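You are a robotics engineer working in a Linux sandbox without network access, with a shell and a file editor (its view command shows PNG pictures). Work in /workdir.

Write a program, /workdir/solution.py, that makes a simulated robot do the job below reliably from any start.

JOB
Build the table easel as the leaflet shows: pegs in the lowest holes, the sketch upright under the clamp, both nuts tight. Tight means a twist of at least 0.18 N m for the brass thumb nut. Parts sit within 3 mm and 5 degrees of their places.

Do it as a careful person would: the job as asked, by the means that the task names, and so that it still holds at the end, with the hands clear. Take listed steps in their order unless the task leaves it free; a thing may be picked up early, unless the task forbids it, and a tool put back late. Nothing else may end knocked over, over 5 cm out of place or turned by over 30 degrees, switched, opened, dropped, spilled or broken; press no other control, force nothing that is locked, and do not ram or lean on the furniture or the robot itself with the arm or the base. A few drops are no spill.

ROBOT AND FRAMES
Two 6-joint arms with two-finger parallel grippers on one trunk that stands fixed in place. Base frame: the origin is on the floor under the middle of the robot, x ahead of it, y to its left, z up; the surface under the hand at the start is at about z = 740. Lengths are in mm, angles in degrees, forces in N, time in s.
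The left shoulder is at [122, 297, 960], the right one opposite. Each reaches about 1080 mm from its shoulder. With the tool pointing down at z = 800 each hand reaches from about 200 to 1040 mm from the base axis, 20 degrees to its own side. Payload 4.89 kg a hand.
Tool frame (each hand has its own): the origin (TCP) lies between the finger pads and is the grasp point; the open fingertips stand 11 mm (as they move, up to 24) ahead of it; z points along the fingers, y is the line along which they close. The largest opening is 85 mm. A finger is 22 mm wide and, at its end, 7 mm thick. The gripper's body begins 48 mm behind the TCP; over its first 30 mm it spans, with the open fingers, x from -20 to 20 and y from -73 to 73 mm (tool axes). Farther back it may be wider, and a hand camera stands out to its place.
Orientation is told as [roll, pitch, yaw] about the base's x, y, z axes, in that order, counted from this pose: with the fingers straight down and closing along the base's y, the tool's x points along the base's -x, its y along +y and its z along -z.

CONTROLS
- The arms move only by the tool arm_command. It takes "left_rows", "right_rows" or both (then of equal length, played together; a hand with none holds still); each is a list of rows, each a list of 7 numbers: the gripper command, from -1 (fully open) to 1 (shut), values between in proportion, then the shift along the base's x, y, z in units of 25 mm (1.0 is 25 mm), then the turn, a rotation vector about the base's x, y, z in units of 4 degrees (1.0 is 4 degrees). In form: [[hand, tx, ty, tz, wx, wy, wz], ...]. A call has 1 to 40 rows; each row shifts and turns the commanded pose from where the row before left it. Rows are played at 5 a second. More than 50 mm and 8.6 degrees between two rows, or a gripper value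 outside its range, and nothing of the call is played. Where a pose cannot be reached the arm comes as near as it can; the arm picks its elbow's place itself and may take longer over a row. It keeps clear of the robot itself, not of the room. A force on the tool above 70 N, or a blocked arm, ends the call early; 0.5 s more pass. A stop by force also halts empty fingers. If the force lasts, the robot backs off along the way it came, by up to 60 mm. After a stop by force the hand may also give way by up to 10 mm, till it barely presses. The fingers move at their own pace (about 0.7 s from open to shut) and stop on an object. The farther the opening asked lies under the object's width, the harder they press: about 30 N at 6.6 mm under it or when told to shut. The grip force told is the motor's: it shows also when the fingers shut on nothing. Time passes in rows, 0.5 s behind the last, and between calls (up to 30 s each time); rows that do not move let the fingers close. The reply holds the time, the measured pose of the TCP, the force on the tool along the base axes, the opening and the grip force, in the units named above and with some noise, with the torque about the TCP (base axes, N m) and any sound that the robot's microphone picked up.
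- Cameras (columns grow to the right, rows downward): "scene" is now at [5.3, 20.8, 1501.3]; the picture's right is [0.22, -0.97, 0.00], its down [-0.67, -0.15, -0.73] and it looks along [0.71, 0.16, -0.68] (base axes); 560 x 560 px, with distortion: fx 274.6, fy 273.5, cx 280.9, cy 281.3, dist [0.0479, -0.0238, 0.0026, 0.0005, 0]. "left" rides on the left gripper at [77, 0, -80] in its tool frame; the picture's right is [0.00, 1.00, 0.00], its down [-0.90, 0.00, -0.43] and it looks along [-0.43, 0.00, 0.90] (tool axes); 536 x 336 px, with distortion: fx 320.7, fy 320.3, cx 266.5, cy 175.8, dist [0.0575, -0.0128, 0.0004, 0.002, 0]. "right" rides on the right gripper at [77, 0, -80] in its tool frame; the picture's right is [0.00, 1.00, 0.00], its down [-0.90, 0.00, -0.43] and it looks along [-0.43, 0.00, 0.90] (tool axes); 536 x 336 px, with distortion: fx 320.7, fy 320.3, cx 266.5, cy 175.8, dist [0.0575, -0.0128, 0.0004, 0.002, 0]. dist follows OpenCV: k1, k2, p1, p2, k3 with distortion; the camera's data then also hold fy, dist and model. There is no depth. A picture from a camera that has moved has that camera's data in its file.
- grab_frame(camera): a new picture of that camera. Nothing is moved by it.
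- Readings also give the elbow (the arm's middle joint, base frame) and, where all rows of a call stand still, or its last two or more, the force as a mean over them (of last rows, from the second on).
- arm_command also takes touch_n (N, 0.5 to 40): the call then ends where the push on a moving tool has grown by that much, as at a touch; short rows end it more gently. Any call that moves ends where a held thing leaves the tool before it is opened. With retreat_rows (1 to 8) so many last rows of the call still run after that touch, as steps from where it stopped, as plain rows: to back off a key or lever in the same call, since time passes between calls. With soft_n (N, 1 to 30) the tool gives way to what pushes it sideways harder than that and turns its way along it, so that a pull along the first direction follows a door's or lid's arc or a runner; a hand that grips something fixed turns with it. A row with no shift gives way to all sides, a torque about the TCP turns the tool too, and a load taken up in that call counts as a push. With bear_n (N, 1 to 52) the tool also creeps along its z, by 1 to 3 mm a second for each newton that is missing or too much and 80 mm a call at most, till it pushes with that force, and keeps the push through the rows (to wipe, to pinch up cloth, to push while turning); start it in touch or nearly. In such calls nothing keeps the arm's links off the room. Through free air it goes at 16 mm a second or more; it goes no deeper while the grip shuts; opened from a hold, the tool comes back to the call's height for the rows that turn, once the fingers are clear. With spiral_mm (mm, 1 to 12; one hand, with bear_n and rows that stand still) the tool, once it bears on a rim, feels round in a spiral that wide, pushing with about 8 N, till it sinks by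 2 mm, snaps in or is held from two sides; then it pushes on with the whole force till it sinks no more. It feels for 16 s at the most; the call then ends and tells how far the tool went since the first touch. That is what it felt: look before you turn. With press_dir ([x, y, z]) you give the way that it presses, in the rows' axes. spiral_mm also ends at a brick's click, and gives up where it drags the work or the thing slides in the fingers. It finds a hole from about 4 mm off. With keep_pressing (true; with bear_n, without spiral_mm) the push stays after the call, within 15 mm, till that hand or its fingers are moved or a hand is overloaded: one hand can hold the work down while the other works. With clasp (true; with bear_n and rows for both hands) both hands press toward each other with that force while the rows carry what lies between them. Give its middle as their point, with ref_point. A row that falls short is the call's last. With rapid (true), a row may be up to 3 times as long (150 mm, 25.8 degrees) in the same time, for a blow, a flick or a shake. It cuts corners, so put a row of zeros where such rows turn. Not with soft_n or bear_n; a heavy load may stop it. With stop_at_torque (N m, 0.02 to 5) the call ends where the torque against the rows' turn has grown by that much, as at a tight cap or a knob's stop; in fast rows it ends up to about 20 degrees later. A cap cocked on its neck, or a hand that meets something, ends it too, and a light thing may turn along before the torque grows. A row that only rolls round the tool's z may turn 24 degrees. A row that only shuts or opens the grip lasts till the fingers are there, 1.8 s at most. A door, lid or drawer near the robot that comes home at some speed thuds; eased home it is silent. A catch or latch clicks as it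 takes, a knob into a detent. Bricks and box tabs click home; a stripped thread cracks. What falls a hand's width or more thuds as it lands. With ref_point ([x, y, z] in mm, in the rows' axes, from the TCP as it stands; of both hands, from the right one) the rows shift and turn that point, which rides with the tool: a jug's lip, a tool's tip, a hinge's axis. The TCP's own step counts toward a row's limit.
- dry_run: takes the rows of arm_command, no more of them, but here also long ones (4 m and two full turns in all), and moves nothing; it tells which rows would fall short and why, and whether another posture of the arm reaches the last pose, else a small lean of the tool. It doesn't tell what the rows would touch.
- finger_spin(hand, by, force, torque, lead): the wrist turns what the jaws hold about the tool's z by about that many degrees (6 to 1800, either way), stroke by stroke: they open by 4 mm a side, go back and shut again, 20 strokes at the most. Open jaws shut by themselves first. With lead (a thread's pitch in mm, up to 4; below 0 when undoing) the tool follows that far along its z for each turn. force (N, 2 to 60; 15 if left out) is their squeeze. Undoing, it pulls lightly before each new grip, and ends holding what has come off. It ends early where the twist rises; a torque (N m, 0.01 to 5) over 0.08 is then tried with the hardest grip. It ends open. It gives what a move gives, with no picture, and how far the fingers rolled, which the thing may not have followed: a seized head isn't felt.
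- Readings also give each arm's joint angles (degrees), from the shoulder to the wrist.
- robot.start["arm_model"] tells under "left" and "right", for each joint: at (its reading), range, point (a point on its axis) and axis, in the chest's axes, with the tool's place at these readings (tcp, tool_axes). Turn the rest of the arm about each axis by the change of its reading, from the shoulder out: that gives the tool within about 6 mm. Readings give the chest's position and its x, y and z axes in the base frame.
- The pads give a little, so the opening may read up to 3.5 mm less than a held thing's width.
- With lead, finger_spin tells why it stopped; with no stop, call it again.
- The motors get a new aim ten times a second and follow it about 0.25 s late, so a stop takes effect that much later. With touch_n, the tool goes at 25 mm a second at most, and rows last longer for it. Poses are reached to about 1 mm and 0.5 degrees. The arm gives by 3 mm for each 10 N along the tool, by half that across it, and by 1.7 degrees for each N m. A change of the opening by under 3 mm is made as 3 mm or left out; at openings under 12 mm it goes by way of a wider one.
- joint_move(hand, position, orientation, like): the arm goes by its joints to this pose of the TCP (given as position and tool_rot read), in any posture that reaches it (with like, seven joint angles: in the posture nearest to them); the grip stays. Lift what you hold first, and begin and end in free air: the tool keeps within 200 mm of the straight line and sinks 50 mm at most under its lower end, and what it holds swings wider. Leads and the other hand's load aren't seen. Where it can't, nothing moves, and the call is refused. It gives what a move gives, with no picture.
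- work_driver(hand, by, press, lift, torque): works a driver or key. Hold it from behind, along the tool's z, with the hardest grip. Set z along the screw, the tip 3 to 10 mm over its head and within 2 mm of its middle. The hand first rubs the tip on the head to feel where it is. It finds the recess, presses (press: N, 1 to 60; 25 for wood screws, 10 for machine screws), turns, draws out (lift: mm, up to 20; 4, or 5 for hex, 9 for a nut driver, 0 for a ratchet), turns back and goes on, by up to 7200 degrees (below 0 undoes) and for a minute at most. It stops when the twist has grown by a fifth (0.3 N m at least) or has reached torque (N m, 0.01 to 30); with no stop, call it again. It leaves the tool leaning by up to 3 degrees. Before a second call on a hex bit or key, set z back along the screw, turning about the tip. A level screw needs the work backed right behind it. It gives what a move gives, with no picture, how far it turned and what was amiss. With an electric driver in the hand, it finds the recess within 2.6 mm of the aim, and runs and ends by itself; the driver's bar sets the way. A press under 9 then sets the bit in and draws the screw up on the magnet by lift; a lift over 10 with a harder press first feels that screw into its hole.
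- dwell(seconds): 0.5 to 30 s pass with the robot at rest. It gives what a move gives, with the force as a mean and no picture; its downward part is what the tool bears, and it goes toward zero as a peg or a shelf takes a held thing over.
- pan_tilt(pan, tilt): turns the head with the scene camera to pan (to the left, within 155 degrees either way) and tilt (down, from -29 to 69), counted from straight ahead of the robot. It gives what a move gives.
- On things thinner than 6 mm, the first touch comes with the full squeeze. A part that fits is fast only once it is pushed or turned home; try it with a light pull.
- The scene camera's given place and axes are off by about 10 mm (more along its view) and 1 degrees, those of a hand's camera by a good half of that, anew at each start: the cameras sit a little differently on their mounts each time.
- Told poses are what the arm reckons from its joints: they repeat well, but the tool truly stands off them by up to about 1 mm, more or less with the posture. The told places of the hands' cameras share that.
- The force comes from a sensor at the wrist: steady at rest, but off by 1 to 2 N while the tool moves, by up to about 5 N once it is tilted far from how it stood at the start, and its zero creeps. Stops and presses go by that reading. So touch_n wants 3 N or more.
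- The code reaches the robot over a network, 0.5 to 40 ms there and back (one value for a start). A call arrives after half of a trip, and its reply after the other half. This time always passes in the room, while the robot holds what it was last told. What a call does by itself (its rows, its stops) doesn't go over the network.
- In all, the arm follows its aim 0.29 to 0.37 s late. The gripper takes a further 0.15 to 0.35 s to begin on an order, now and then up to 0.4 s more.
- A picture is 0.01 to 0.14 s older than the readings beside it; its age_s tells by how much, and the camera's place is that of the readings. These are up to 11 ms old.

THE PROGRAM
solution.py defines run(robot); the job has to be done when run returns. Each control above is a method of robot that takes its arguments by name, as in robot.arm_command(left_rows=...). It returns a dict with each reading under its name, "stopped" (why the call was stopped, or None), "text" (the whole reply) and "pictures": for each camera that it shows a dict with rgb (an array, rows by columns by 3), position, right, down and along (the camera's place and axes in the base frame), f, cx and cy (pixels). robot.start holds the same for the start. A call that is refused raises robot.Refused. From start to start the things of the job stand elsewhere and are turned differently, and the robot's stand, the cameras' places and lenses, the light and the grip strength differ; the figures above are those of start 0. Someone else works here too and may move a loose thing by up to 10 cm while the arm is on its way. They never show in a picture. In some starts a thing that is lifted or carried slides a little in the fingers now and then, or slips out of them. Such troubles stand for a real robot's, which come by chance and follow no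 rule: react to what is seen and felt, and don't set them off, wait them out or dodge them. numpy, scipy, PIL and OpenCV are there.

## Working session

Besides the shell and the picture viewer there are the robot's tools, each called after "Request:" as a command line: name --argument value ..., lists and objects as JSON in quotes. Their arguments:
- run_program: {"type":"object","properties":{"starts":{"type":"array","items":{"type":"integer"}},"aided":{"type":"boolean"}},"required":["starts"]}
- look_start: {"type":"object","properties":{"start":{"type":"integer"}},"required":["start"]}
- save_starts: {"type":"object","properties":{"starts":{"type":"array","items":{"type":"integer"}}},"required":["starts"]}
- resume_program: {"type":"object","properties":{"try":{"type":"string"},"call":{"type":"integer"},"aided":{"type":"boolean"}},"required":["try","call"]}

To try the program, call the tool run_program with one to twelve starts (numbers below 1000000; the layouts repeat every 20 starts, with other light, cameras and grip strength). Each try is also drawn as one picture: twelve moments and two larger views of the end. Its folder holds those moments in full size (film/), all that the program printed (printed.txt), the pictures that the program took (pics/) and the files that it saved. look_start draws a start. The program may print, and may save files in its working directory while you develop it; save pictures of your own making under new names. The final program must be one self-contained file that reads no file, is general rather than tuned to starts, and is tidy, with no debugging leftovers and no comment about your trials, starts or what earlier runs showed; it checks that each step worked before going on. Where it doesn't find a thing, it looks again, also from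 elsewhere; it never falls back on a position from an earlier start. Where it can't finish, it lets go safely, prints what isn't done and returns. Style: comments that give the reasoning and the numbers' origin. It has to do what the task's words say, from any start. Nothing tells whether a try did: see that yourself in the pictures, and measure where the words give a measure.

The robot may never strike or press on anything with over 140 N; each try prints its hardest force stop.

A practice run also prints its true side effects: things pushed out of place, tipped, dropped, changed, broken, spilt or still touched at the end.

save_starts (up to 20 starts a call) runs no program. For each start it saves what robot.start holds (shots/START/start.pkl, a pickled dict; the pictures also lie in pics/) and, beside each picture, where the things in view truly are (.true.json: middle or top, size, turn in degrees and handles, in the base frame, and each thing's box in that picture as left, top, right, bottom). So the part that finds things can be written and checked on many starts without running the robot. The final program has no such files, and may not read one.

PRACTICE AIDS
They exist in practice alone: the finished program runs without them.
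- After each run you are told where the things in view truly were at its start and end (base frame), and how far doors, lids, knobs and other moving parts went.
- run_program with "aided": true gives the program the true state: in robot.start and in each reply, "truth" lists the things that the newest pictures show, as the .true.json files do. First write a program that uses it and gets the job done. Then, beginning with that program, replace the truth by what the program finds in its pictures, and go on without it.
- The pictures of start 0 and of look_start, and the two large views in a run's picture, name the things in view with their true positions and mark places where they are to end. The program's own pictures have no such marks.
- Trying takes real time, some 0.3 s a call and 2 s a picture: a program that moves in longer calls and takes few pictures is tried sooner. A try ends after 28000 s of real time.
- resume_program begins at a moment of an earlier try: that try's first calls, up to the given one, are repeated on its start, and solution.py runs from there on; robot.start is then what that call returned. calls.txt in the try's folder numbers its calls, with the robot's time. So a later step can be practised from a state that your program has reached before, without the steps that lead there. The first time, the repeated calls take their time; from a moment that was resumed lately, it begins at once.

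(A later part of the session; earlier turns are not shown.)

```bash
cd /workdir/dev; cat > p1_geometry.py <<'E'
import itertools

import cv2
import numpy as np
from scipy import ndimage
from scipy.spatial.transform import Rotation

# ---------------------------------------------------------------------------
# Poses: 4 x 4 matrices, lengths in mm, angles in degrees.
# ---------------------------------------------------------------------------
X, Y, Z = np.eye(3)


def unit(v):
    v = np.asarray(v, float)
    return v / np.linalg.norm(v, axis=-1, keepdims=True)


def shift(x=0.0, y=0.0, z=0.0):
    T = np.eye(4)
    T[:3, 3] = x, y, z
    return T


def turn(rotvec):
    T = np.eye(4)
    T[:3, :3] = cv2.Rodrigues(np.radians(np.asarray(rotvec, float)))[0]
    return T


def rx(a):
    return turn(X * a)


def ry(a):
    return turn(Y * a)


def rz(a):
    return turn(Z * a)


def inv(T):
    out = np.eye(4)
    out[:3, :3] = T[:3, :3].T
    out[:3, 3] = -T[:3, :3].T @ T[:3, 3]
    return out


def apply(T, points):
    return np.asarray(points, float) @ T[:3, :3].T + T[:3, 3]


def rotvec_of(T):
    return Rotation.from_matrix(T[:3, :3]).as_rotvec(degrees=True)


def twist(v):
    """The pose that shifts by v[:3] and turns by the rotation vector v[3:]."""
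    T = turn(v[3:])
    T[:3, 3] = v[:3]
    return T


def untwist(T):
    return np.r_[T[:3, 3], rotvec_of(T)]


def moved(T, offset):
    """T shifted along the base's axes."""
    return shift(*offset) @ T


def gap(A, B):
    """Distance and angle between two poses."""
    d = untwist(inv(A) @ B)
    return np.linalg.norm(d[:3]), np.linalg.norm(d[3:])


def heading(v):
    return np.degrees(np.arctan2(v[1], v[0]))


def wrap(angle):
    return (angle + 180.0) % 360.0 - 180.0
E
cat > p2_shapes.py <<'E'


# ---------------------------------------------------------------------------
# Shapes: the edges by which a thing is seen, and the solids by which it hides
# other things and stands in the hand's way.
# ---------------------------------------------------------------------------
class Shape:
    def __init__(self):
        self.samples = []   # point, tangent, normals of the two faces at the edge, group
        self.rounds = []    # cylinders and cones, whose outline depends on the viewpoint
        self.solids = []    # (pose, half sizes) of boxes

    def edge(self, a, b, n1, n2=None, group=0, step=4.0):
        a, b = np.asarray(a, float), np.asarray(b, float)
        length = np.linalg.norm(b - a)
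        n = max(3, int(length / step))
        inset = min(1.5, 0.2 * length) / length     # corners blur into the next edge
        for t in np.linspace(inset, 1 - inset, n):
            self.samples.append(np.r_[a + t * (b - a), (b - a) / length, n1, n1 if n2 is None else n2, group])

    def box(self, size, pose, skip=(), group=0):
        """A box; skip names faces or pairs of faces ("-z", "+y+z") that show no edges."""
        half = np.asarray(size, float) / 2
        self.solids.append((pose, half))
        for i, j in ((0, 1), (0, 2), (1, 2)):
            k = 3 - i - j
            for si, sj in itertools.product((-1, 1), repeat=2):
                fi, fj = "-+"[si > 0] + "xyz"[i], "-+"[sj > 0] + "xyz"[j]
                if fi in skip or fj in skip or fi + fj in skip:
                    continue
                ends = np.zeros((2, 3))
                ends[:, i], ends[:, j], ends[:, k] = si * half[i], sj * half[j], (-half[k], half[k])
                self.edge(*apply(pose, ends), si * pose[:3, i], sj * pose[:3, j], group)

    def rim(self, pose, width, depth, group=1):
        """The rim of a square hole in the face whose outward normal is the pose's z."""
        corners = apply(pose, np.array([[-1, -1, 0], [1, -1, 0], [1, 1, 0], [-1, 1, 0]]) * [width / 2, depth / 2, 0])
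        for a, b in zip(corners, np.roll(corners, -1, 0)):
            self.edge(a, b, pose[:3, 2], group=group, step=2.0)

    def ring(self, pose, diameter, outer=False, group=1):
        """A round edge in the face whose outward normal is the pose's z."""
        for a in np.linspace(0, 2 * np.pi, int(np.clip(1.6 * diameter, 16, 56)), endpoint=False):
            out = pose[:3, :3] @ [np.cos(a), np.sin(a), 0]
            n = pose[:3, 2]
            self.samples.append(np.r_[pose[:3, 3] + out * diameter / 2, np.cross(n, out), n, out if outer else n, group])

    def round(self, pose, z0, z1, d0, d1=None, group=0):
        """The side of a cylinder or cone along the pose's z."""
        d1 = d0 if d1 is None else d1
        self.rounds.append((pose, z0, z1, d0 / 2, d1 / 2, group))

    def seen_from(self, eye):
        """Edge points, tangents and groups that face an eye given in the shape's frame."""
        if not isinstance(self.samples, np.ndarray):
            self.samples = np.array(self.samples).reshape(-1, 13)
        s = self.samples
        to_eye = unit(eye - s[:, :3])
        s = s[np.maximum((s[:, 6:9] * to_eye).sum(1), (s[:, 9:12] * to_eye).sum(1)) > 0.12]
        rows = [s[:, [0, 1, 2, 3, 4, 5, 12]]]
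        for pose, z0, z1, r0, r1, group in self.rounds:
            e = apply(inv(pose), eye)
            dist = np.hypot(e[0], e[1])
            r_eye = r0 + (r1 - r0) * (e[2] - z0) / (z1 - z0)
            if dist < 1.2 * abs(r_eye) + 0.2 * abs(e[2] - z0):
                continue
            t = np.linspace(0.1, 0.9, max(4, int((z1 - z0) / 2)))[:, None]
            for side in (-1, 1):
                a = np.arctan2(e[1], e[0]) + side * np.arccos(r_eye / dist)
                p0, p1 = apply(pose, [[r * np.cos(a), r * np.sin(a), z] for r, z in ((r0, z0), (r1, z1))])
                rows.append(np.c_[p0 + t * (p1 - p0), np.tile(unit(p1 - p0), (len(t), 1)), np.full(len(t), group)])
        rows = np.vstack(rows)
        return rows[:, :3], rows[:, 3:6], rows[:, 6].astype(int)


def hidden(points, eye, solids, grow=-0.3):
    """Which points lie behind one of the boxes, seen from the eye."""
    out = np.zeros(len(points), bool)
    for pose, half in solids:
        back = inv(pose)
        p, e = apply(back, points), apply(back, eye)
        d = e - p
        d[np.abs(d) < 1e-9] = 1e-9
        t0, t1 = (-half - grow - p) / d, (half + grow - p) / d
        near, far = np.minimum(t0, t1).max(1), np.maximum(t0, t1).min(1)
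        out |= (near < far) & (far > 0) & (near < 1)
    return out


def placed(shape, pose):
    """The shape's solids at a pose."""
    return [(pose @ p, half) for p, half in shape.solids]
E
cat > p4_fit.py <<'E'


# ---------------------------------------------------------------------------
# Pictures, and fitting a shape's edges to them.
# ---------------------------------------------------------------------------
class View:
    """A picture with its lens and the camera's told pose."""

    def __init__(self, picture):
        self.rgb = np.asarray(picture["rgb"])
        self.size = np.array(self.rgb.shape[1::-1])
        self.f = np.array([picture["f"], picture.get("fy", picture["f"])])
        self.c = np.array([picture["cx"], picture["cy"]])
        self.dist = np.asarray(picture.get("dist", np.zeros(5)), float)
        self.told = shift(*picture["position"])
        u, _, vt = np.linalg.svd(np.array([picture["right"], picture["down"], picture["along"]]).T)
        self.told[:3, :3] = u @ vt
        self.pose = self.told       # with the mount's error taken out, once that is known
        self.blind = np.zeros(self.rgb.shape[:2], bool)     # pixels that show the fingers
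        # Brightness and two colour differences. Colour weighs double: it tells things
        # apart, while brightness also steps at shadows.
        r, g, b = np.moveaxis(cv2.GaussianBlur(self.rgb.astype(np.float32), (0, 0), 0.6), 2, 0)
        self.tones = np.dstack([(r + g + b) / 3, r - g, 0.5 * (r + g) - b])

    def pixels(self, in_camera):
        x, y = (in_camera[:, :2] / np.maximum(in_camera[:, 2:], 1.0)).T
        k1, k2, p1, p2, k3 = self.dist
        r2 = np.minimum(x * x + y * y, 2.5)
        radial = 1 + r2 * (k1 + r2 * (k2 + r2 * k3))
        return np.c_[x * radial + 2 * p1 * x * y + p2 * (r2 + 2 * x * x),
                     y * radial + p1 * (r2 + 2 * y * y) + 2 * p2 * x * y] * self.f + self.c

    def project(self, points):
        return self.pixels(apply(inv(self.pose), np.reshape(points, (-1, 3))))

    def shows(self, uv, border=3):
        ok = ((uv > border) & (uv < self.size - 1 - border)).all(1)
        ok[ok] = ~self.blind[uv[ok, 1].round().astype(int), uv[ok, 0].round().astype(int)]
        return ok

    def rays(self, uv):
        lens = np.array([[self.f[0], 0, self.c[0]], [0, self.f[1], self.c[1]], [0, 0, 1]])
        p = cv2.undistortPoints(np.reshape(uv, (-1, 1, 2)).astype(float), lens, self.dist).reshape(-1, 2)
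        return unit(np.c_[p, np.ones(len(p))] @ self.pose[:3, :3].T)

    def at_height(self, uv, z):
        rays = self.rays(uv)
        return self.pose[:3, 3] + rays * ((z - self.pose[2, 3]) / rays[:, 2:])

    def steps(self, uv, normal, reach):
        """The steepness of the picture along each normal, every half pixel."""
        offsets = np.arange(-reach - 1, reach + 1.01, 0.5)
        tangent = normal[:, ::-1] * [-1, 1]
        profile = 0
        for side in (-1.2, 0, 1.2):
            grid = (uv + side * tangent)[:, None] + offsets[:, None] * normal[:, None]
            profile = profile + cv2.remap(self.tones, grid.astype(np.float32), None, cv2.INTER_CUBIC,
                                          borderMode=cv2.BORDER_REPLICATE) / 3
        return offsets[2:-2], np.linalg.norm(profile[:, 4:] - profile[:, :-4], axis=2) / 2


class Trace:
    """The edge points of one shape in one picture, each with the steps found near it."""
    FAINT = 2.5     # grey levels a pixel: wood grain and the cameras' noise stay under this

    def __init__(self, view, shape, in_camera, screens=(), groups=None):
        self.view = view
        eye = inv(in_camera)[:3, 3]
        points, tangents, group = shape.seen_from(eye)
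        cam = apply(in_camera, points)
        uv = view.pixels(cam)
        along = view.pixels(apply(in_camera, points + 0.5 * tangents)) - uv
        keep = (cam[:, 2] > 30) & view.shows(uv) & (np.linalg.norm(along, axis=1) * cam[:, 2] > 0.15 * view.f[0])
        if groups is not None:
            keep &= np.isin(group, groups)
        keep[keep] = ~hidden(points[keep], eye, shape.solids)
        keep[keep] = ~hidden(apply(view.pose, cam[keep]), view.pose[:3, 3], screens, 0.8)
        self.points, self.uv, self.group = points[keep], uv[keep], group[keep]
        self.normal = unit(along[keep])[:, ::-1] * [-1, 1]

    def search(self, reach):
        """Keep the three steepest steps within reach of each point."""
        self.found = np.full((len(self.uv), 3), 1e3)
        self.steep = np.zeros((len(self.uv), 3))
        if len(self.uv):
            offsets, s = self.view.steps(self.uv, self.normal, reach)
            a, b, c = s[:, :-2], s[:, 1:-1], s[:, 2:]
            peaks = np.where((b >= a) & (b > c) & (b > self.FAINT), b, 0)
            where = offsets[1:-1] + 0.25 * (a - c) / np.minimum(a - 2 * b + c, -1e-6)
            best = np.argsort(-peaks, 1)[:, :3]
            self.steep = np.take_along_axis(peaks, best, 1)
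            self.found = np.where(self.steep > 0, np.take_along_axis(where, best, 1), 1e3)
        return self

    def across(self, in_camera):
        return ((self.view.pixels(apply(in_camera, self.points)) - self.uv) * self.normal).sum(1)

    def match(self, across, scale):
        """Each point's distance to its likeliest step, and a weight that discounts strays."""
        miss = self.found - across[:, None]
        weight = self.steep / (self.steep + 8) / (1 + (miss / scale) ** 2) ** 2
        best = weight.argmax(1)[:, None]
        return np.take_along_axis(miss, best, 1)[:, 0], np.take_along_axis(weight, best, 1)[:, 0]


def adjust(sightings, poses, sigma, reaches=(8, 4, 2.5)):
    """Fit parameters so that shapes meet the edges in pictures.

    sightings: (view, shape, screens, groups) each; poses(x): each shape's pose in its
    camera's frame; sigma: how far each parameter may be off beforehand.
    Returns the parameters, their covariance and the last traces with their misses.
    """
    sigma = np.asarray(sigma, float)
    x = np.zeros(len(sigma))
    for reach in reaches:
        traces = [Trace(view, shape, T, screens, groups).search(reach)
                  for (view, shape, screens, groups), T in zip(sightings, poses(x))]

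        def across(at):
            return [t.across(T) for t, T in zip(traces, poses(at))]

        start, x0 = np.concatenate(across(x)), x.copy()
        slope = np.array([(np.concatenate(across(x + 0.01 * e)) - start) / 0.01 for e in np.eye(len(x))]).T
        cuts = np.cumsum([len(t.uv) for t in traces])[:-1]
        for scale in np.geomspace(0.8 * reach, 0.25 * reach, 6):
            now = np.split(start + slope @ (x - x0), cuts)
            miss, weight = map(np.concatenate, zip(*[t.match(a, scale) for t, a in zip(traces, now)]))
            # Neighbouring points share their errors, so each counts as good to 1 px only.
            normal = slope.T @ (slope * weight[:, None]) + np.diag(sigma ** -2)
            x = x + np.linalg.solve(normal, slope.T @ (weight * miss) - x / sigma ** 2)
    for t, a in zip(traces, across(x)):
        t.miss = t.match(a, 1.0)[0]
    return x, np.linalg.inv(normal), traces
E
cat > meas.py <<'E'
import pickle,sys
for f in ('p1_geometry','p2_shapes','p4_fit'): exec(open(f+'.py').read())
np.set_printoptions(precision=2,suppress=True,linewidth=160)
def load(n,d='../runs/004_start34/'):
    v=View(pickle.load(open(d+n+'.pkl','rb'))); v.name=n
    r=v.rgb.astype(int); sat=cv2.GaussianBlur((r.max(2)-r.min(2)).astype(np.float32),(0,0),1.5)
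    m=np.zeros(sat.shape,np.uint8)
    cv2.fillPoly(m,[np.array([[372,226],[420,226],[536,336],[536,340],[380,340],[368,260]]),np.array([[162,226],[115,226],[0,336],[0,340],[150,340],[165,260]])],1)
    v.blind=m>0
    return v
def draw(v,items,s=2):
    im=cv2.resize(v.rgb[:,:,::-1],None,fx=s,fy=s,interpolation=cv2.INTER_CUBIC)
    for sh,T in items:
        t=Trace(v,sh,inv(v.pose)@T).search(2.5); m=t.match(np.zeros(len(t.uv)),1)[0]
        for p,mm in zip(t.uv,m): cv2.circle(im,tuple((((p+.5)*s-.5)*16).round().astype(int)),14,(0,255,0) if abs(mm)<.7 else (255,0,0) if abs(mm)<2 else (0,0,255),-1,cv2.LINE_AA,4)
    return im
def fitdims(items,dims,free,fix,calib=True,reaches=(10,6,4,3,2.5,2.5),intr=False):
    """items: list of [builder(dims)->Shape, pose, views, dofs]"""
    for reach in reaches:
        n=(6 if calib else 0)+sum(len(i[3]) for i in items)+len(free)
        def unpack(x):
            k=0;F=fix
            if calib: F=fix@twist(x[:6]);k=6
            Ts=[]
            for it in items:
                v=np.zeros(6);v[list(it[3])]=x[k:k+len(it[3])];k+=len(it[3]);Ts.append(it[1]@twist(v))
            d=dict(dims)
            for j,f in enumerate(free): d[f]+=x[k+j]
            return F,Ts,d
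        trs=[]
        for ii,it in enumerate(items):
            sh=it[0](dims)
            for v in it[2]:
                v.pose=v.told@fix; C=inv(v.pose)@it[1]
                t=Trace(v,sh,C).search(reach); allp=sh.seen_from(inv(C)[:3,3])[0]
                t.ii=ii;t.eye=inv(C)[:3,3]; t.dP={}
                from scipy.spatial import cKDTree
                idx=cKDTree(allp).query(t.points)[1] if len(t.points) else []
                for f in free:
                    d=dict(dims);d[f]+=.002
                    q=it[0](d).seen_from(t.eye)[0]
                    j=cKDTree(q).query(t.points)[1] if len(t.points) else []
                    dp=(q[j]-t.points)/.002; dp[np.linalg.norm(dp,axis=1)>20]=0
                    t.dP[f]=dp
                trs.append(t)
        def ac(x):
            F,Ts,d=unpack(x);o=[]
            for t in trs:
                P=t.points+sum((d[f]-dims[f])*t.dP[f] for f in free)
                o.append(((t.view.pixels(apply(inv(t.view.told@F)@Ts[t.ii],P))-t.uv)*t.normal).sum(1))
            return o
        x=np.zeros(n);a0=np.concatenate(ac(x));J=np.array([(np.concatenate(ac(.01*e))-a0)/.01 for e in np.eye(n)]).T
        for sc in np.geomspace(.8*reach,.25*reach,6):
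            miss,w=map(np.concatenate,zip(*[t.match(a,sc) for t,a in zip(trs,ac(x))]))
            H=J.T@(J*w[:,None])+np.eye(n)/25
            x=x+np.linalg.solve(H,J.T@(w*miss)-x/25)
        fix,Ts,dims=unpack(x)
        for it,T in zip(items,Ts): it[1]=T
    ok=abs(miss)<1.5
    print('rms',np.sqrt(np.mean(miss[ok]**2)),'inl',ok.mean(),'fix',untwist(fix))
    for it in items:
        print(untwist(it[1]))
        for v in it[2]: v.pose=v.told@fix
    sd=np.sqrt(np.diag(np.linalg.inv(H)))[n-len(free):]
    print({f:'%.2f(%.2f)'%(dims[f],s) for f,s in zip(free,sd)})
    return fix,dims
E
cat > m1.py <<'E'
exec(open('meas.py').read())
from mont import mont
def base(d):
    s=Shape()
    s.box((d['L'],d['W'],d['H']),shift(0,0,d['H']/2))
    E=shift(0,d['ey'],d['ez'])@rx(-d['tilt'])
    s.box((d['bl'],d['bw'],44),E@shift(0,d['by'],-22),skip=('-z',))
    for k in (-1,1): s.rim(E@shift(k*d['sx'],0,0),d['sw'],d['sd'])
    s.ring(shift(d['cx'],d['cy'],d['H']),d['cd'])
    return s
D=dict(L=240,W=160,H=18,ey=27,ez=56,tilt=12,bl=190,bw=38,by=0,sx=60,sw=23,sd=17,cx=83,cy=-52,cd=44)
V=[load(n) for n in 'base_top base_s1 base_s2 base_front base_side'.split()]
items=[[base,shift(650,87,740)@rz(-92),V,(0,1,5)]]
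fix=shift(0,0,-8)
fix,D=fitdims(items,D,[],fix,reaches=(16,12,8))
fix,D=fitdims(items,D,[k for k in D if k not in 'LW'],fix)
fix,D=fitdims(items,D,[k for k in D],fix,reaches=(2.5,2.5))
mont([draw(v,[(base(D),items[0][1])],1.5) for v in V],'../m0.png',2)
pickle.dump(fix,open('fixL.pkl','wb'))
E
python3 m1.py
```

```text
rms 0.7186210976035966 inl 0.8664175618869687 fix [ 0.03 -0.01 -9.38 -0.27  0.08  0.17]
[650.32  86.83 740.    -0.    -0.   -92.46]
{}
rms 0.34351360774061446 inl 0.9836295603367633 fix [  0.35   2.58 -10.01   0.18   0.11   0.08]
[649.93  87.17 740.    -0.    -0.   -92.42]
{'H': '18.72(0.12)', 'ey': '28.78(0.08)', 'ez': '56.09(0.13)', 'tilt': '10.29(0.30)', 'bl': '189.82(0.24)', 'bw': '37.75(0.11)', 'by': '-0.10(0.08)', 'sx': '60.09(0.08)', 'sw': '22.55(0.14)', 'sd': '16.37(0.12)', 'cx': '82.00(0.11)', 'cy': '-50.00(0.10)', 'cd': '44.44(0.13)'}
rms 0.33790043058462743 inl 0.9821763602251408 fix [  0.34   2.63 -10.26   0.18   0.12   0.08]
[649.95  87.19 740.    -0.    -0.   -92.42]
{'L': '240.21(0.19)', 'W': '160.20(0.17)', 'H': '18.73(0.12)', 'ey': '28.80(0.09)', 'ez': '56.16(0.14)', 'tilt': '10.30(0.30)', 'bl': '189.94(0.25)', 'bw': '37.79(0.12)', 'by': '-0.10(0.08)', 'sx': '60.14(0.09)', 'sw': '22.58(0.14)', 'sd': '16.39(0.12)', 'cx': '82.08(0.12)', 'cy': '-50.05(0.11)', 'cd': '44.50(0.13)'}
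```

View /workdir/m0.png

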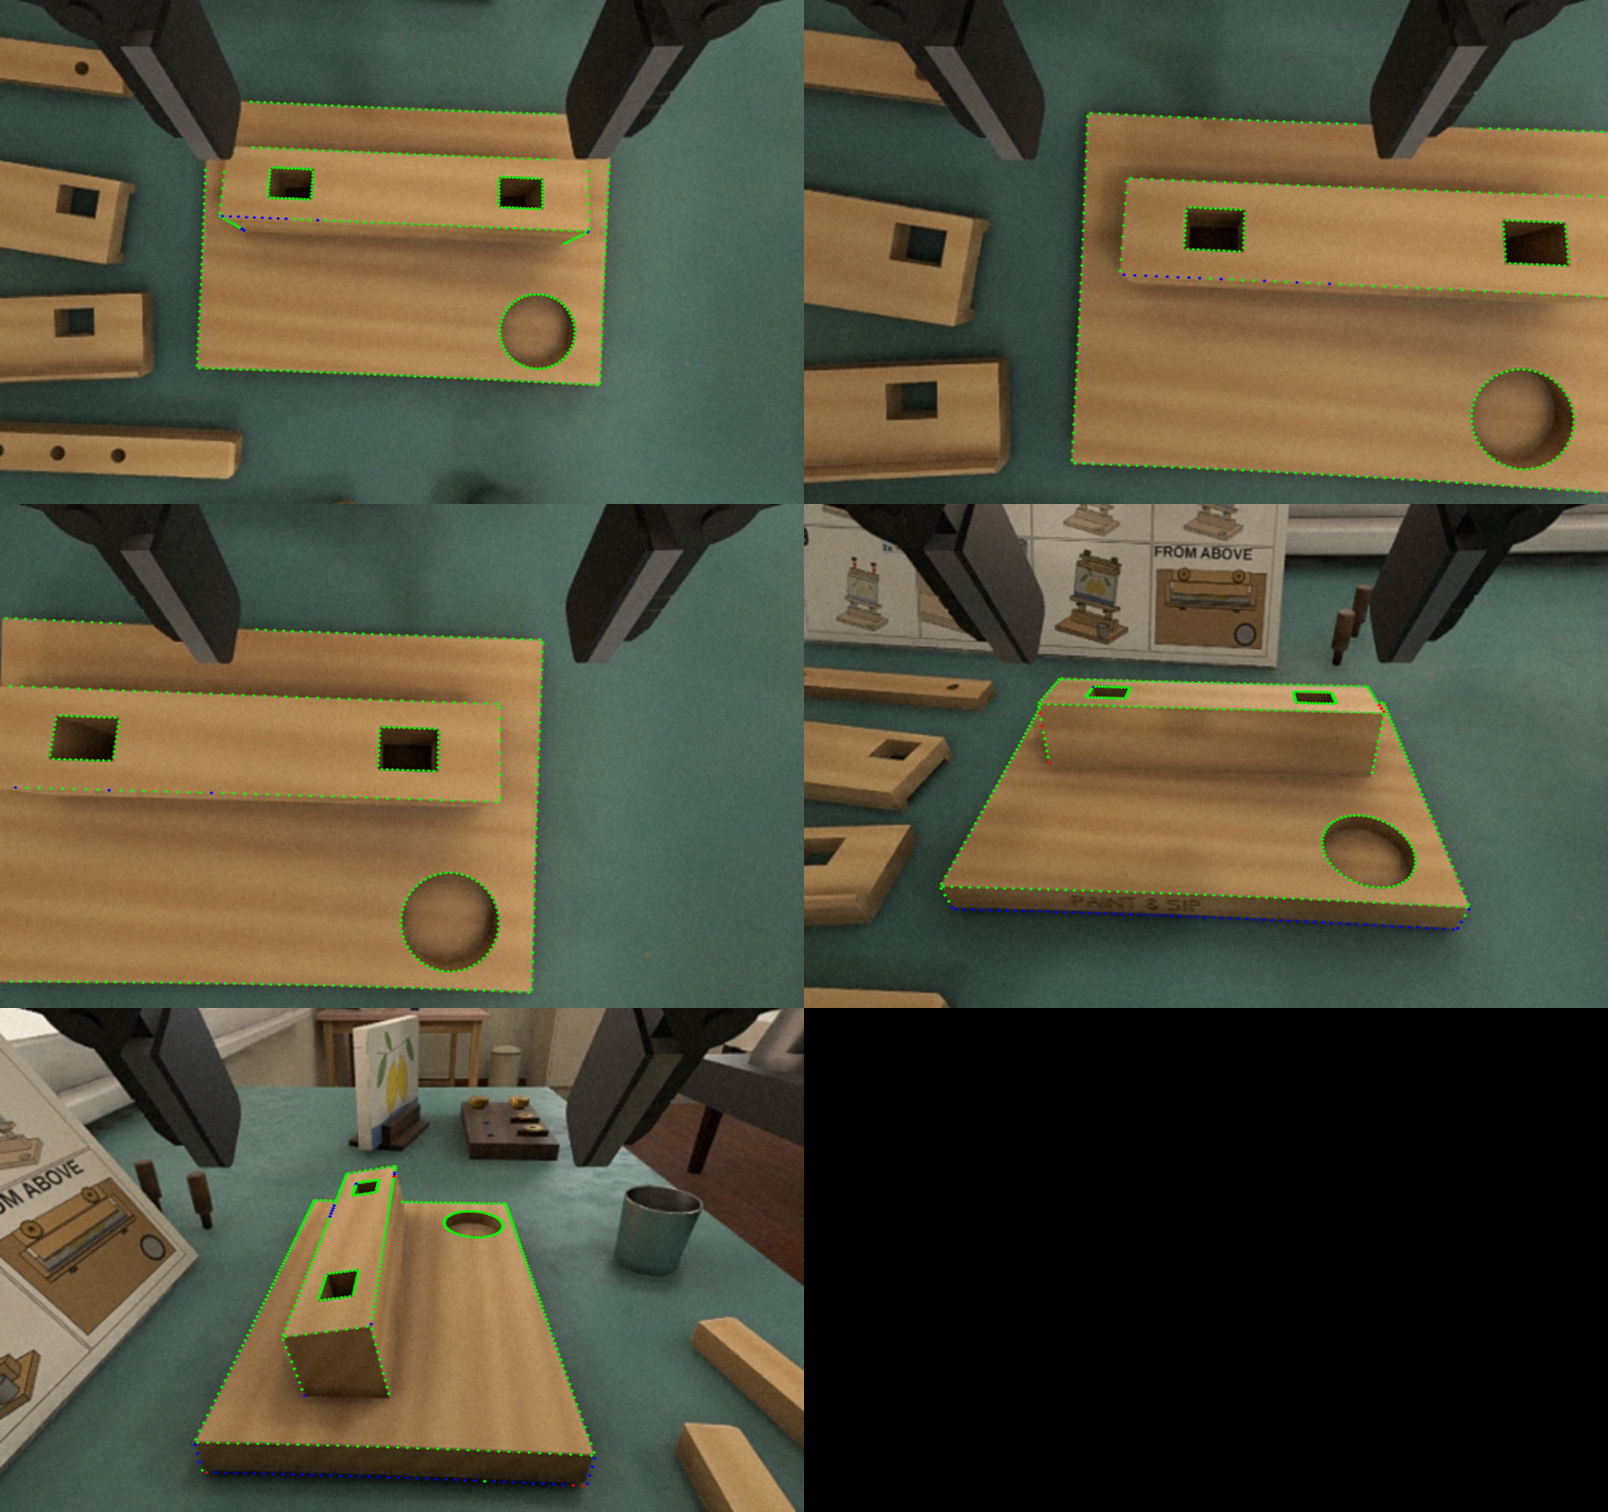

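```bash
cd /workdir/dev; cat > m2.py <<'E'
exec(open('meas.py').read())
from mont import mont
fix=pickle.load(open('fixL.pkl','rb'))
def ledge(d):
    s=Shape()
    s.box((200,50,d['lt']),shift(0,0,d['lt']/2),skip=('-y+z',))
    s.box((200,d['lw'],18-d['lt']),shift(0,-25+d['lw']/2,9+d['lt']/2),skip=('-z',))
    for k in (-1,1): s.rim(shift(k*60,d['ly'],d['lt']),d['lhw'],d['lhd'])
    return s
def clamp(d):
    s=Shape()
    s.box((164,50,d['ct']),shift(0,0,18-d['ct']/2),skip=('-y-z','+y-z'))
    for k in (-1,1): s.rim(shift(k*60,d['cy'],18),d['chw'],d['chd'])
    return s
def rail(d):
    s=Shape()
    s.box((170,24,12),shift(0,0,6))
    for k in (-1,1): s.ring(shift(k*60,0,12),d['rd'])
    return s
def up(d):
    s=Shape()
    s.box((22,16,d['ul']-d['c0']-d['c1']),shift(0,0,(d['ul']+d['c0']-d['c1'])/2))
    for k in range(3):
        for sg in (-1,1): s.ring(shift(0,sg*8,d['h0']+k*d['hs'])@rx(-90*sg),d['hd'])
    s.round(np.eye(4),d['ul'],257,d['sd'])
    s.ring(shift(0,0,257),d['sd'],True)
    return s
D=dict(lt=12,lw=3,ly=10,lhw=23,lhd=17,ct=12,cy=10,chw=23,chd=17,rd=7,ul=235,c0=2,c1=2,h0=69,hs=35,hd=8.5,sd=6)
V={n:load(n) for n in 'ledge_top clamp_top rail_top up_top up_top_a up_top_b up_obl ledge_side'.split()}
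g=lambda s:[V[n] for n in s.split()]
items=[[ledge,shift(590,346,740)@rz(-88),g('ledge_top clamp_top up_obl ledge_side'),(0,1,2,5)],
[clamp,shift(675,341,740)@rz(-100),g('clamp_top rail_top up_obl ledge_side'),(0,1,2,5)],
[rail,shift(761,340,740)@rz(-96),g('rail_top up_obl ledge_side'),(0,1,2,5)],
[up,shift(526,317,748)@rz(-3)@rx(-90)@shift(0,0,-128.5),g('ledge_top up_top up_top_a up_top_b up_obl ledge_side'),(0,1,2,4)]]
fix,D=fitdims(items,D,[],fix,calib=False,reaches=(6,4))
fix,D=fitdims(items,D,list(D),fix,calib=False,reaches=(5,4,3,2.5,2.5))
mont([draw(V[n],[(i[0](D),i[1]) for i in items],2) for n in 'ledge_top ledge_side'.split()]+[cv2.resize(V['ledge_side'].rgb[100:236,200:440,::-1],None,fx=4.4,fy=4.4,interpolation=cv2.INTER_CUBIC),cv2.resize(V['up_top_b'].rgb[0:220,60:300,::-1],None,fx=3,fy=3,interpolation=cv2.INTER_CUBIC)],'../m0.png',2,.8)
E
python3 m2.py
```

```text
rms 0.5470260409633219 inl 0.9203438395415473 fix [  0.34   2.63 -10.26   0.18   0.12   0.08]
[589.91 346.02 739.12   0.     0.   -88.18]
[674.71 341.   738.98  -0.    -0.   -99.77]
[760.86 340.09 738.92  -0.    -0.   -96.59]
[517.5  188.29 746.81 -89.97   2.74  -2.74]
{}
rms 0.40120173584294894 inl 0.9737217937732077 fix [  0.34   2.63 -10.26   0.18   0.12   0.08]
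[590.02 346.   738.89   0.     0.   -88.24]
[674.89 341.01 739.07  -0.    -0.   -99.74]
[760.86 340.2  738.9   -0.    -0.   -96.59]
[517.49 188.8  746.79 -89.97   2.75  -2.75]
{'lt': '12.09(0.15)', 'lw': '3.88(0.10)', 'ly': '8.78(0.09)', 'lhw': '23.09(0.17)', 'lhd': '16.97(0.14)', 'ct': '11.81(0.32)', 'cy': '8.91(0.09)', 'chw': '23.09(0.19)', 'chd': '16.99(0.14)', 'rd': '7.84(0.24)', 'ul': '234.81(3.54)', 'c0': '1.70(0.32)', 'c1': '2.18(3.54)', 'h0': '68.32(0.28)', 'hs': '35.07(0.10)', 'hd': '8.12(0.11)', 'sd': '5.03(0.24)'}
```

View /workdir/m0.png

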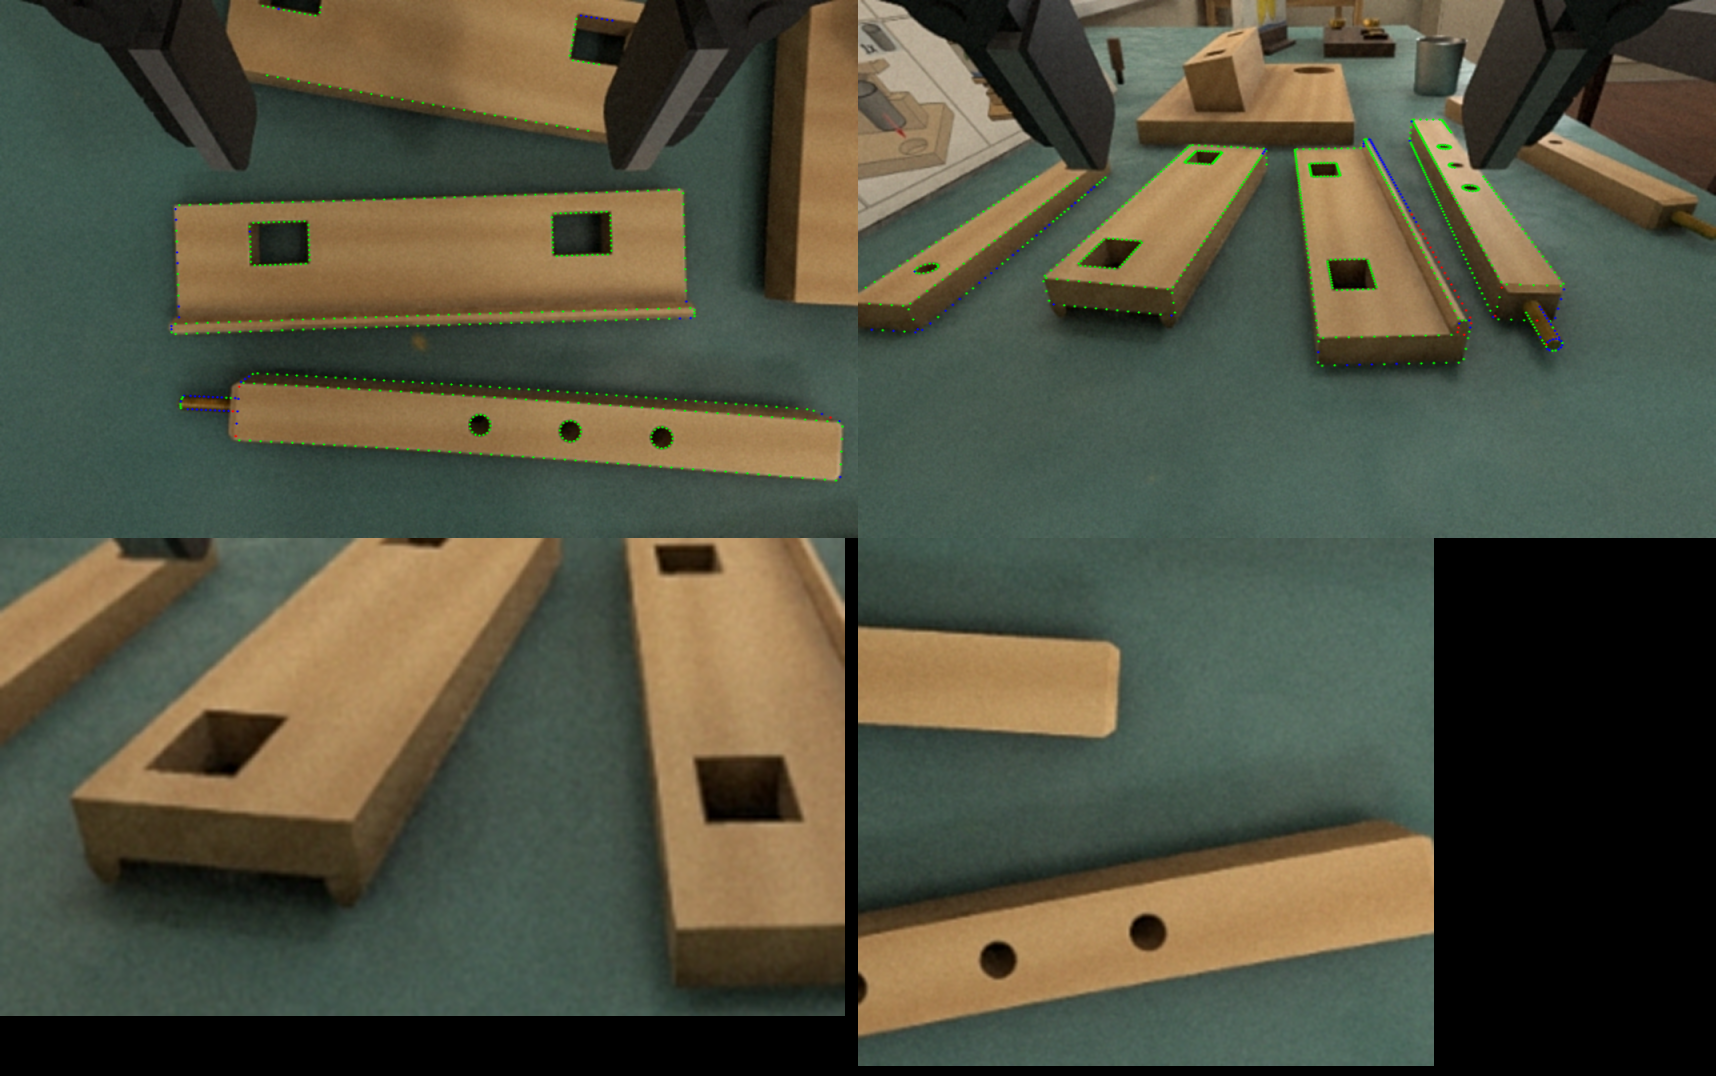

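```bash
cd /workdir/dev; cat > m3.py <<'E'
exec(open('meas.py').read())
from mont import mont
def blk(d):
    s=Shape()
    s.box((200,100,d['bh']),shift(0,0,d['bh']/2))
    for x in (d['w1'],d['w2']):
        s.ring(shift(x,d['wy'],d['wz']),d['wd'],True); s.ring(shift(x,d['wy'],d['wz']),d['wi'])
        s.box((d['rw'],d['rl'],8),shift(x,d['wy'],24),skip=('-z',))
        s.ring(shift(x,d['hy'],d['bh']),8.2)
    for y in (-d['ny'],d['ny']):
        s.ring(shift(d['nx'],y,d['nz']),d['nd'],True); s.ring(shift(d['nx'],y,d['nz']),d['ni'])
        s.ring(shift(d['nx'],y,d['nb'])@rx(180),d['nd'],True)
    return s
def can(d):
    s=Shape(); s.box((178,16,127),shift(0,0,71.5)); 
    s.box((120,70,8),shift(0,0,4))
    for k in(-1,1): s.box((d['hl'],d['hw'],22),shift(0,k*d['hyy'],19),skip=('-z',))
    return s
def peg(d):
    s=Shape(); I=np.eye(4); s.round(I,d['pl'],46,d['pd']); s.round(I,1,d['pl']-5,d['pp']); s.ring(shift(0,0,d['pl'])@rx(180),d['pd'],True); s.ring(shift(0,0,d['pt']),d['ptd'],True);s.ring(shift(0,0,d['pb'])@rx(180),d['pp'],True); return s
def cup(d):
    s=Shape(); s.round(np.eye(4),0,48,d['c0'],d['c1']); s.ring(shift(0,0,49),d['cr'],True); s.ring(rx(180),d['c0'],True); return s
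D=dict(bh=20,w1=-70,w2=-15,wy=-24,wz=30,wd=21,wi=6,rw=8,rl=36,hy=25,ny=28,nx=60,nz=35,nd=26,ni=6,nb=25,hl=120,hw=8,hyy=13,pl=16,pd=14,pp=8,pt=47,ptd=13,pb=1,c0=42,c1=46,cr=47.5)
V={n:load(n) for n in 'blk_top blk_obl blk_obl2 can_front can_top peg cup can_side'.split()}
g=lambda s:[V[n] for n in s.split()]
items=[[blk,shift(520,-293,740)@rz(-93),g('blk_top blk_obl blk_obl2 can_front can_top can_side'),(0,1,2,5)],
[can,shift(666,-290,740)@rz(-109),g('can_front can_top can_side blk_obl'),(0,1,2,5)]]
fix,D=fitdims(items,D,[],np.eye(4),reaches=(16,12,8,6))
items+=[[peg,shift(813,-24,739.5),g('peg can_side'),(0,1)],[peg,shift(866,-50,739.5),g('peg can_side'),(0,1)],[cup,shift(472,29,739.5),g('cup can_side'),(0,1)]]
fix,D=fitdims(items,D,list(D),fix,reaches=(5,4,3,2.5,2.5))
def z(n,x,y,w=160,h=100): return draw(V[n],[(i[0](D),i[1]) for i in items],4)[y*4:(y+h)*4,x*4:(x+w)*4]
def r(n,x,y,w=160,h=100): return cv2.resize(np.clip(V[n].rgb[y:y+h,x:x+w,::-1]*1.5,0,255).astype(np.uint8),None,fx=4,fy=4,interpolation=cv2.INTER_CUBIC)
mont([z('blk_obl2',0,120),r('blk_obl2',0,120),z('blk_obl2',190,120),z('peg',180,120,160,140),r('peg',180,120,160,140),z('cup',190,110,160,140)],'../m0.png',3,.85)
E
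python3 m3.py
```

```text
rms 0.5464857614286446 inl 0.9016491754122938 fix [-0.01  0.79  5.67 -0.62 -0.44  0.01]
[ 520.35 -288.29  740.65   -0.     -0.    -93.23]
[ 666.13 -286.48  740.66   -0.     -0.   -109.05]
{}
rms 0.4924444521370598 inl 0.9175970228601807 fix [-0.31  1.1   5.88 -0.52 -0.38 -0.03]
[ 520.43 -288.27  741.08   -0.     -0.    -93.21]
[ 666.15 -286.35  740.54   -0.     -0.   -108.95]
[815.54 -20.66 739.5    0.     0.     0.  ]
[867.91 -48.07 739.5    0.     0.     0.  ]
[472.8   32.52 739.5    0.     0.     0.  ]
{'bh': '19.33(0.14)', 'w1': '-69.90(0.12)', 'w2': '-14.82(0.11)', 'wy': '-24.06(0.09)', 'wz': '29.74(0.15)', 'wd': '21.18(0.10)', 'wi': '6.45(0.15)', 'rw': '7.65(0.26)', 'rl': '35.64(0.34)', 'hy': '23.78(0.17)', 'ny': '28.03(0.06)', 'nx': '60.23(0.10)', 'nz': '34.63(0.14)', 'nd': '25.35(0.10)', 'ni': '5.99(0.13)', 'nb': '24.06(0.20)', 'hl': '120.46(0.70)', 'hw': '4.41(0.26)', 'hyy': '11.71(0.13)', 'pl': '15.92(0.40)', 'pd': '13.84(0.16)', 'pp': '7.64(0.34)', 'pt': '48.39(0.24)', 'ptd': '11.34(0.39)', 'pb': '0.79(0.48)', 'c0': '36.09(1.11)', 'c1': '44.05(1.42)', 'cr': '47.41(0.21)'}
```

View /workdir/m0.png

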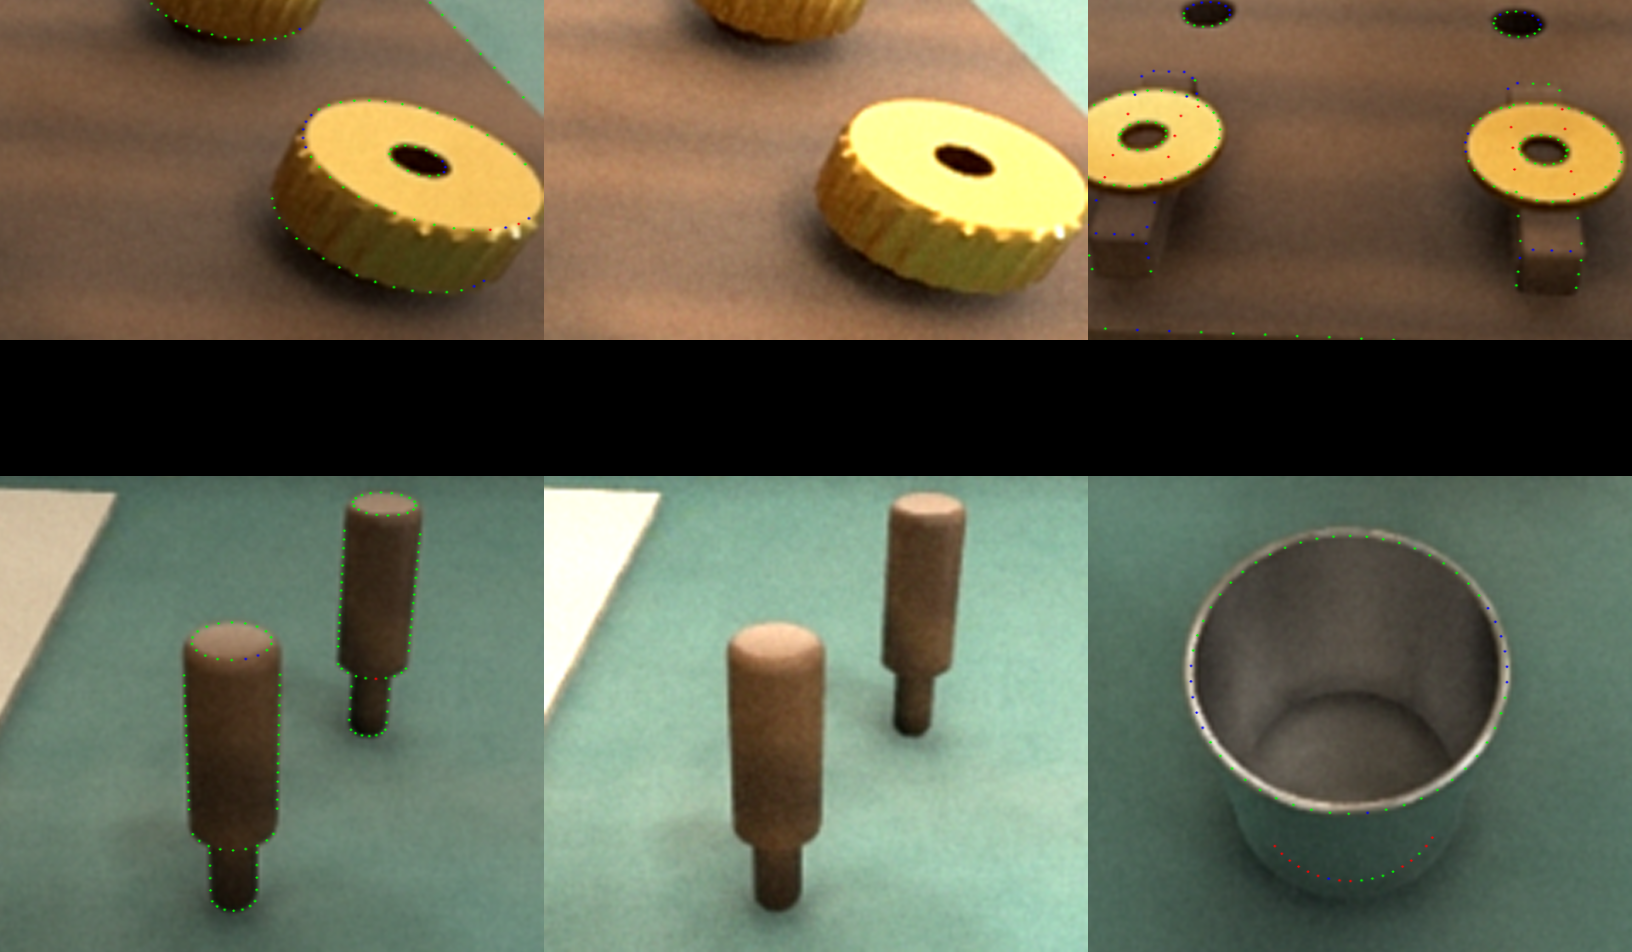

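```bash
cd /workdir
cat dev/lib0.py > solution.py; cat >> solution.py <<'E'
def run(robot):
    b=B(robot)
    def show(t,r):
        print(t,r['time_s'],r['left_position'],r['left_tool_rot'],r['left_contact_force'],r['left_ft_torque'],r['left_width'],r['stopped'])
    show('s',robot.start)
    z=[-1,0,0,0,0,0,0]
    show('a',robot.arm_command(left_rows=[[-1,1,-1.5,0,0,0,0]]*4))
    for i in range(3): show('dw',robot.dwell(seconds=.5))
    for i in range(3): show('zero',robot.arm_command(left_rows=[z]))
    for i in range(4): show('0.3',robot.arm_command(left_rows=[[-1,.012,0,0,0,0,0]]))
    show('b',robot.arm_command(left_rows=[[-1,-1,0,-.5,0,0,2]]*4))
    for i in range(2): show('zero',robot.arm_command(left_rows=[z]))
    show('c',robot.arm_command(left_rows=[[-1,1,0,.5,0,0,-2]]*4+[z,z]))
    for i in range(2): show('zero',robot.arm_command(left_rows=[z]))
    r=robot.dry_run(left_rows=[[-1,30,0,0,0,0,0]]); print(r['text'], r.keys())
    b.last=robot.dwell(seconds=.5)
    b.go('left',[600,150,900],RPY(0,0,0))
    b.go('right',[550,-220,1050],RPY(0,0,0))
    for g in (-1,-.5,0,.25,.5,.65,1):
        b.go('left',[600,150,900],g=g); r=robot.dwell(seconds=1); show('g%g'%g,r); b.last=r; b.shot('left','fing_%d'%round(r['left_width']))
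    b.go('left',[600,100,950],RPY(0,0,0),g=-1)
    b.look('right',[570,100,1010],RPY(0,-60,90),270,'gr_side')
    b.go('left',[600,100,950],RPY(0,0,0),g=.5); robot.dwell(seconds=1); b.shot('right','gr_side_22')
    b.last=b.go('left',[600,100,950],RPY(0,0,90),g=-1);robot.dwell(seconds=1); b.shot('right','gr_front')
    b.go('left',[600,100,950],g=.5); robot.dwell(seconds=1); b.shot('right','gr_front_22')
    print(b.last['text'])
E
```

```text
(no output)
```

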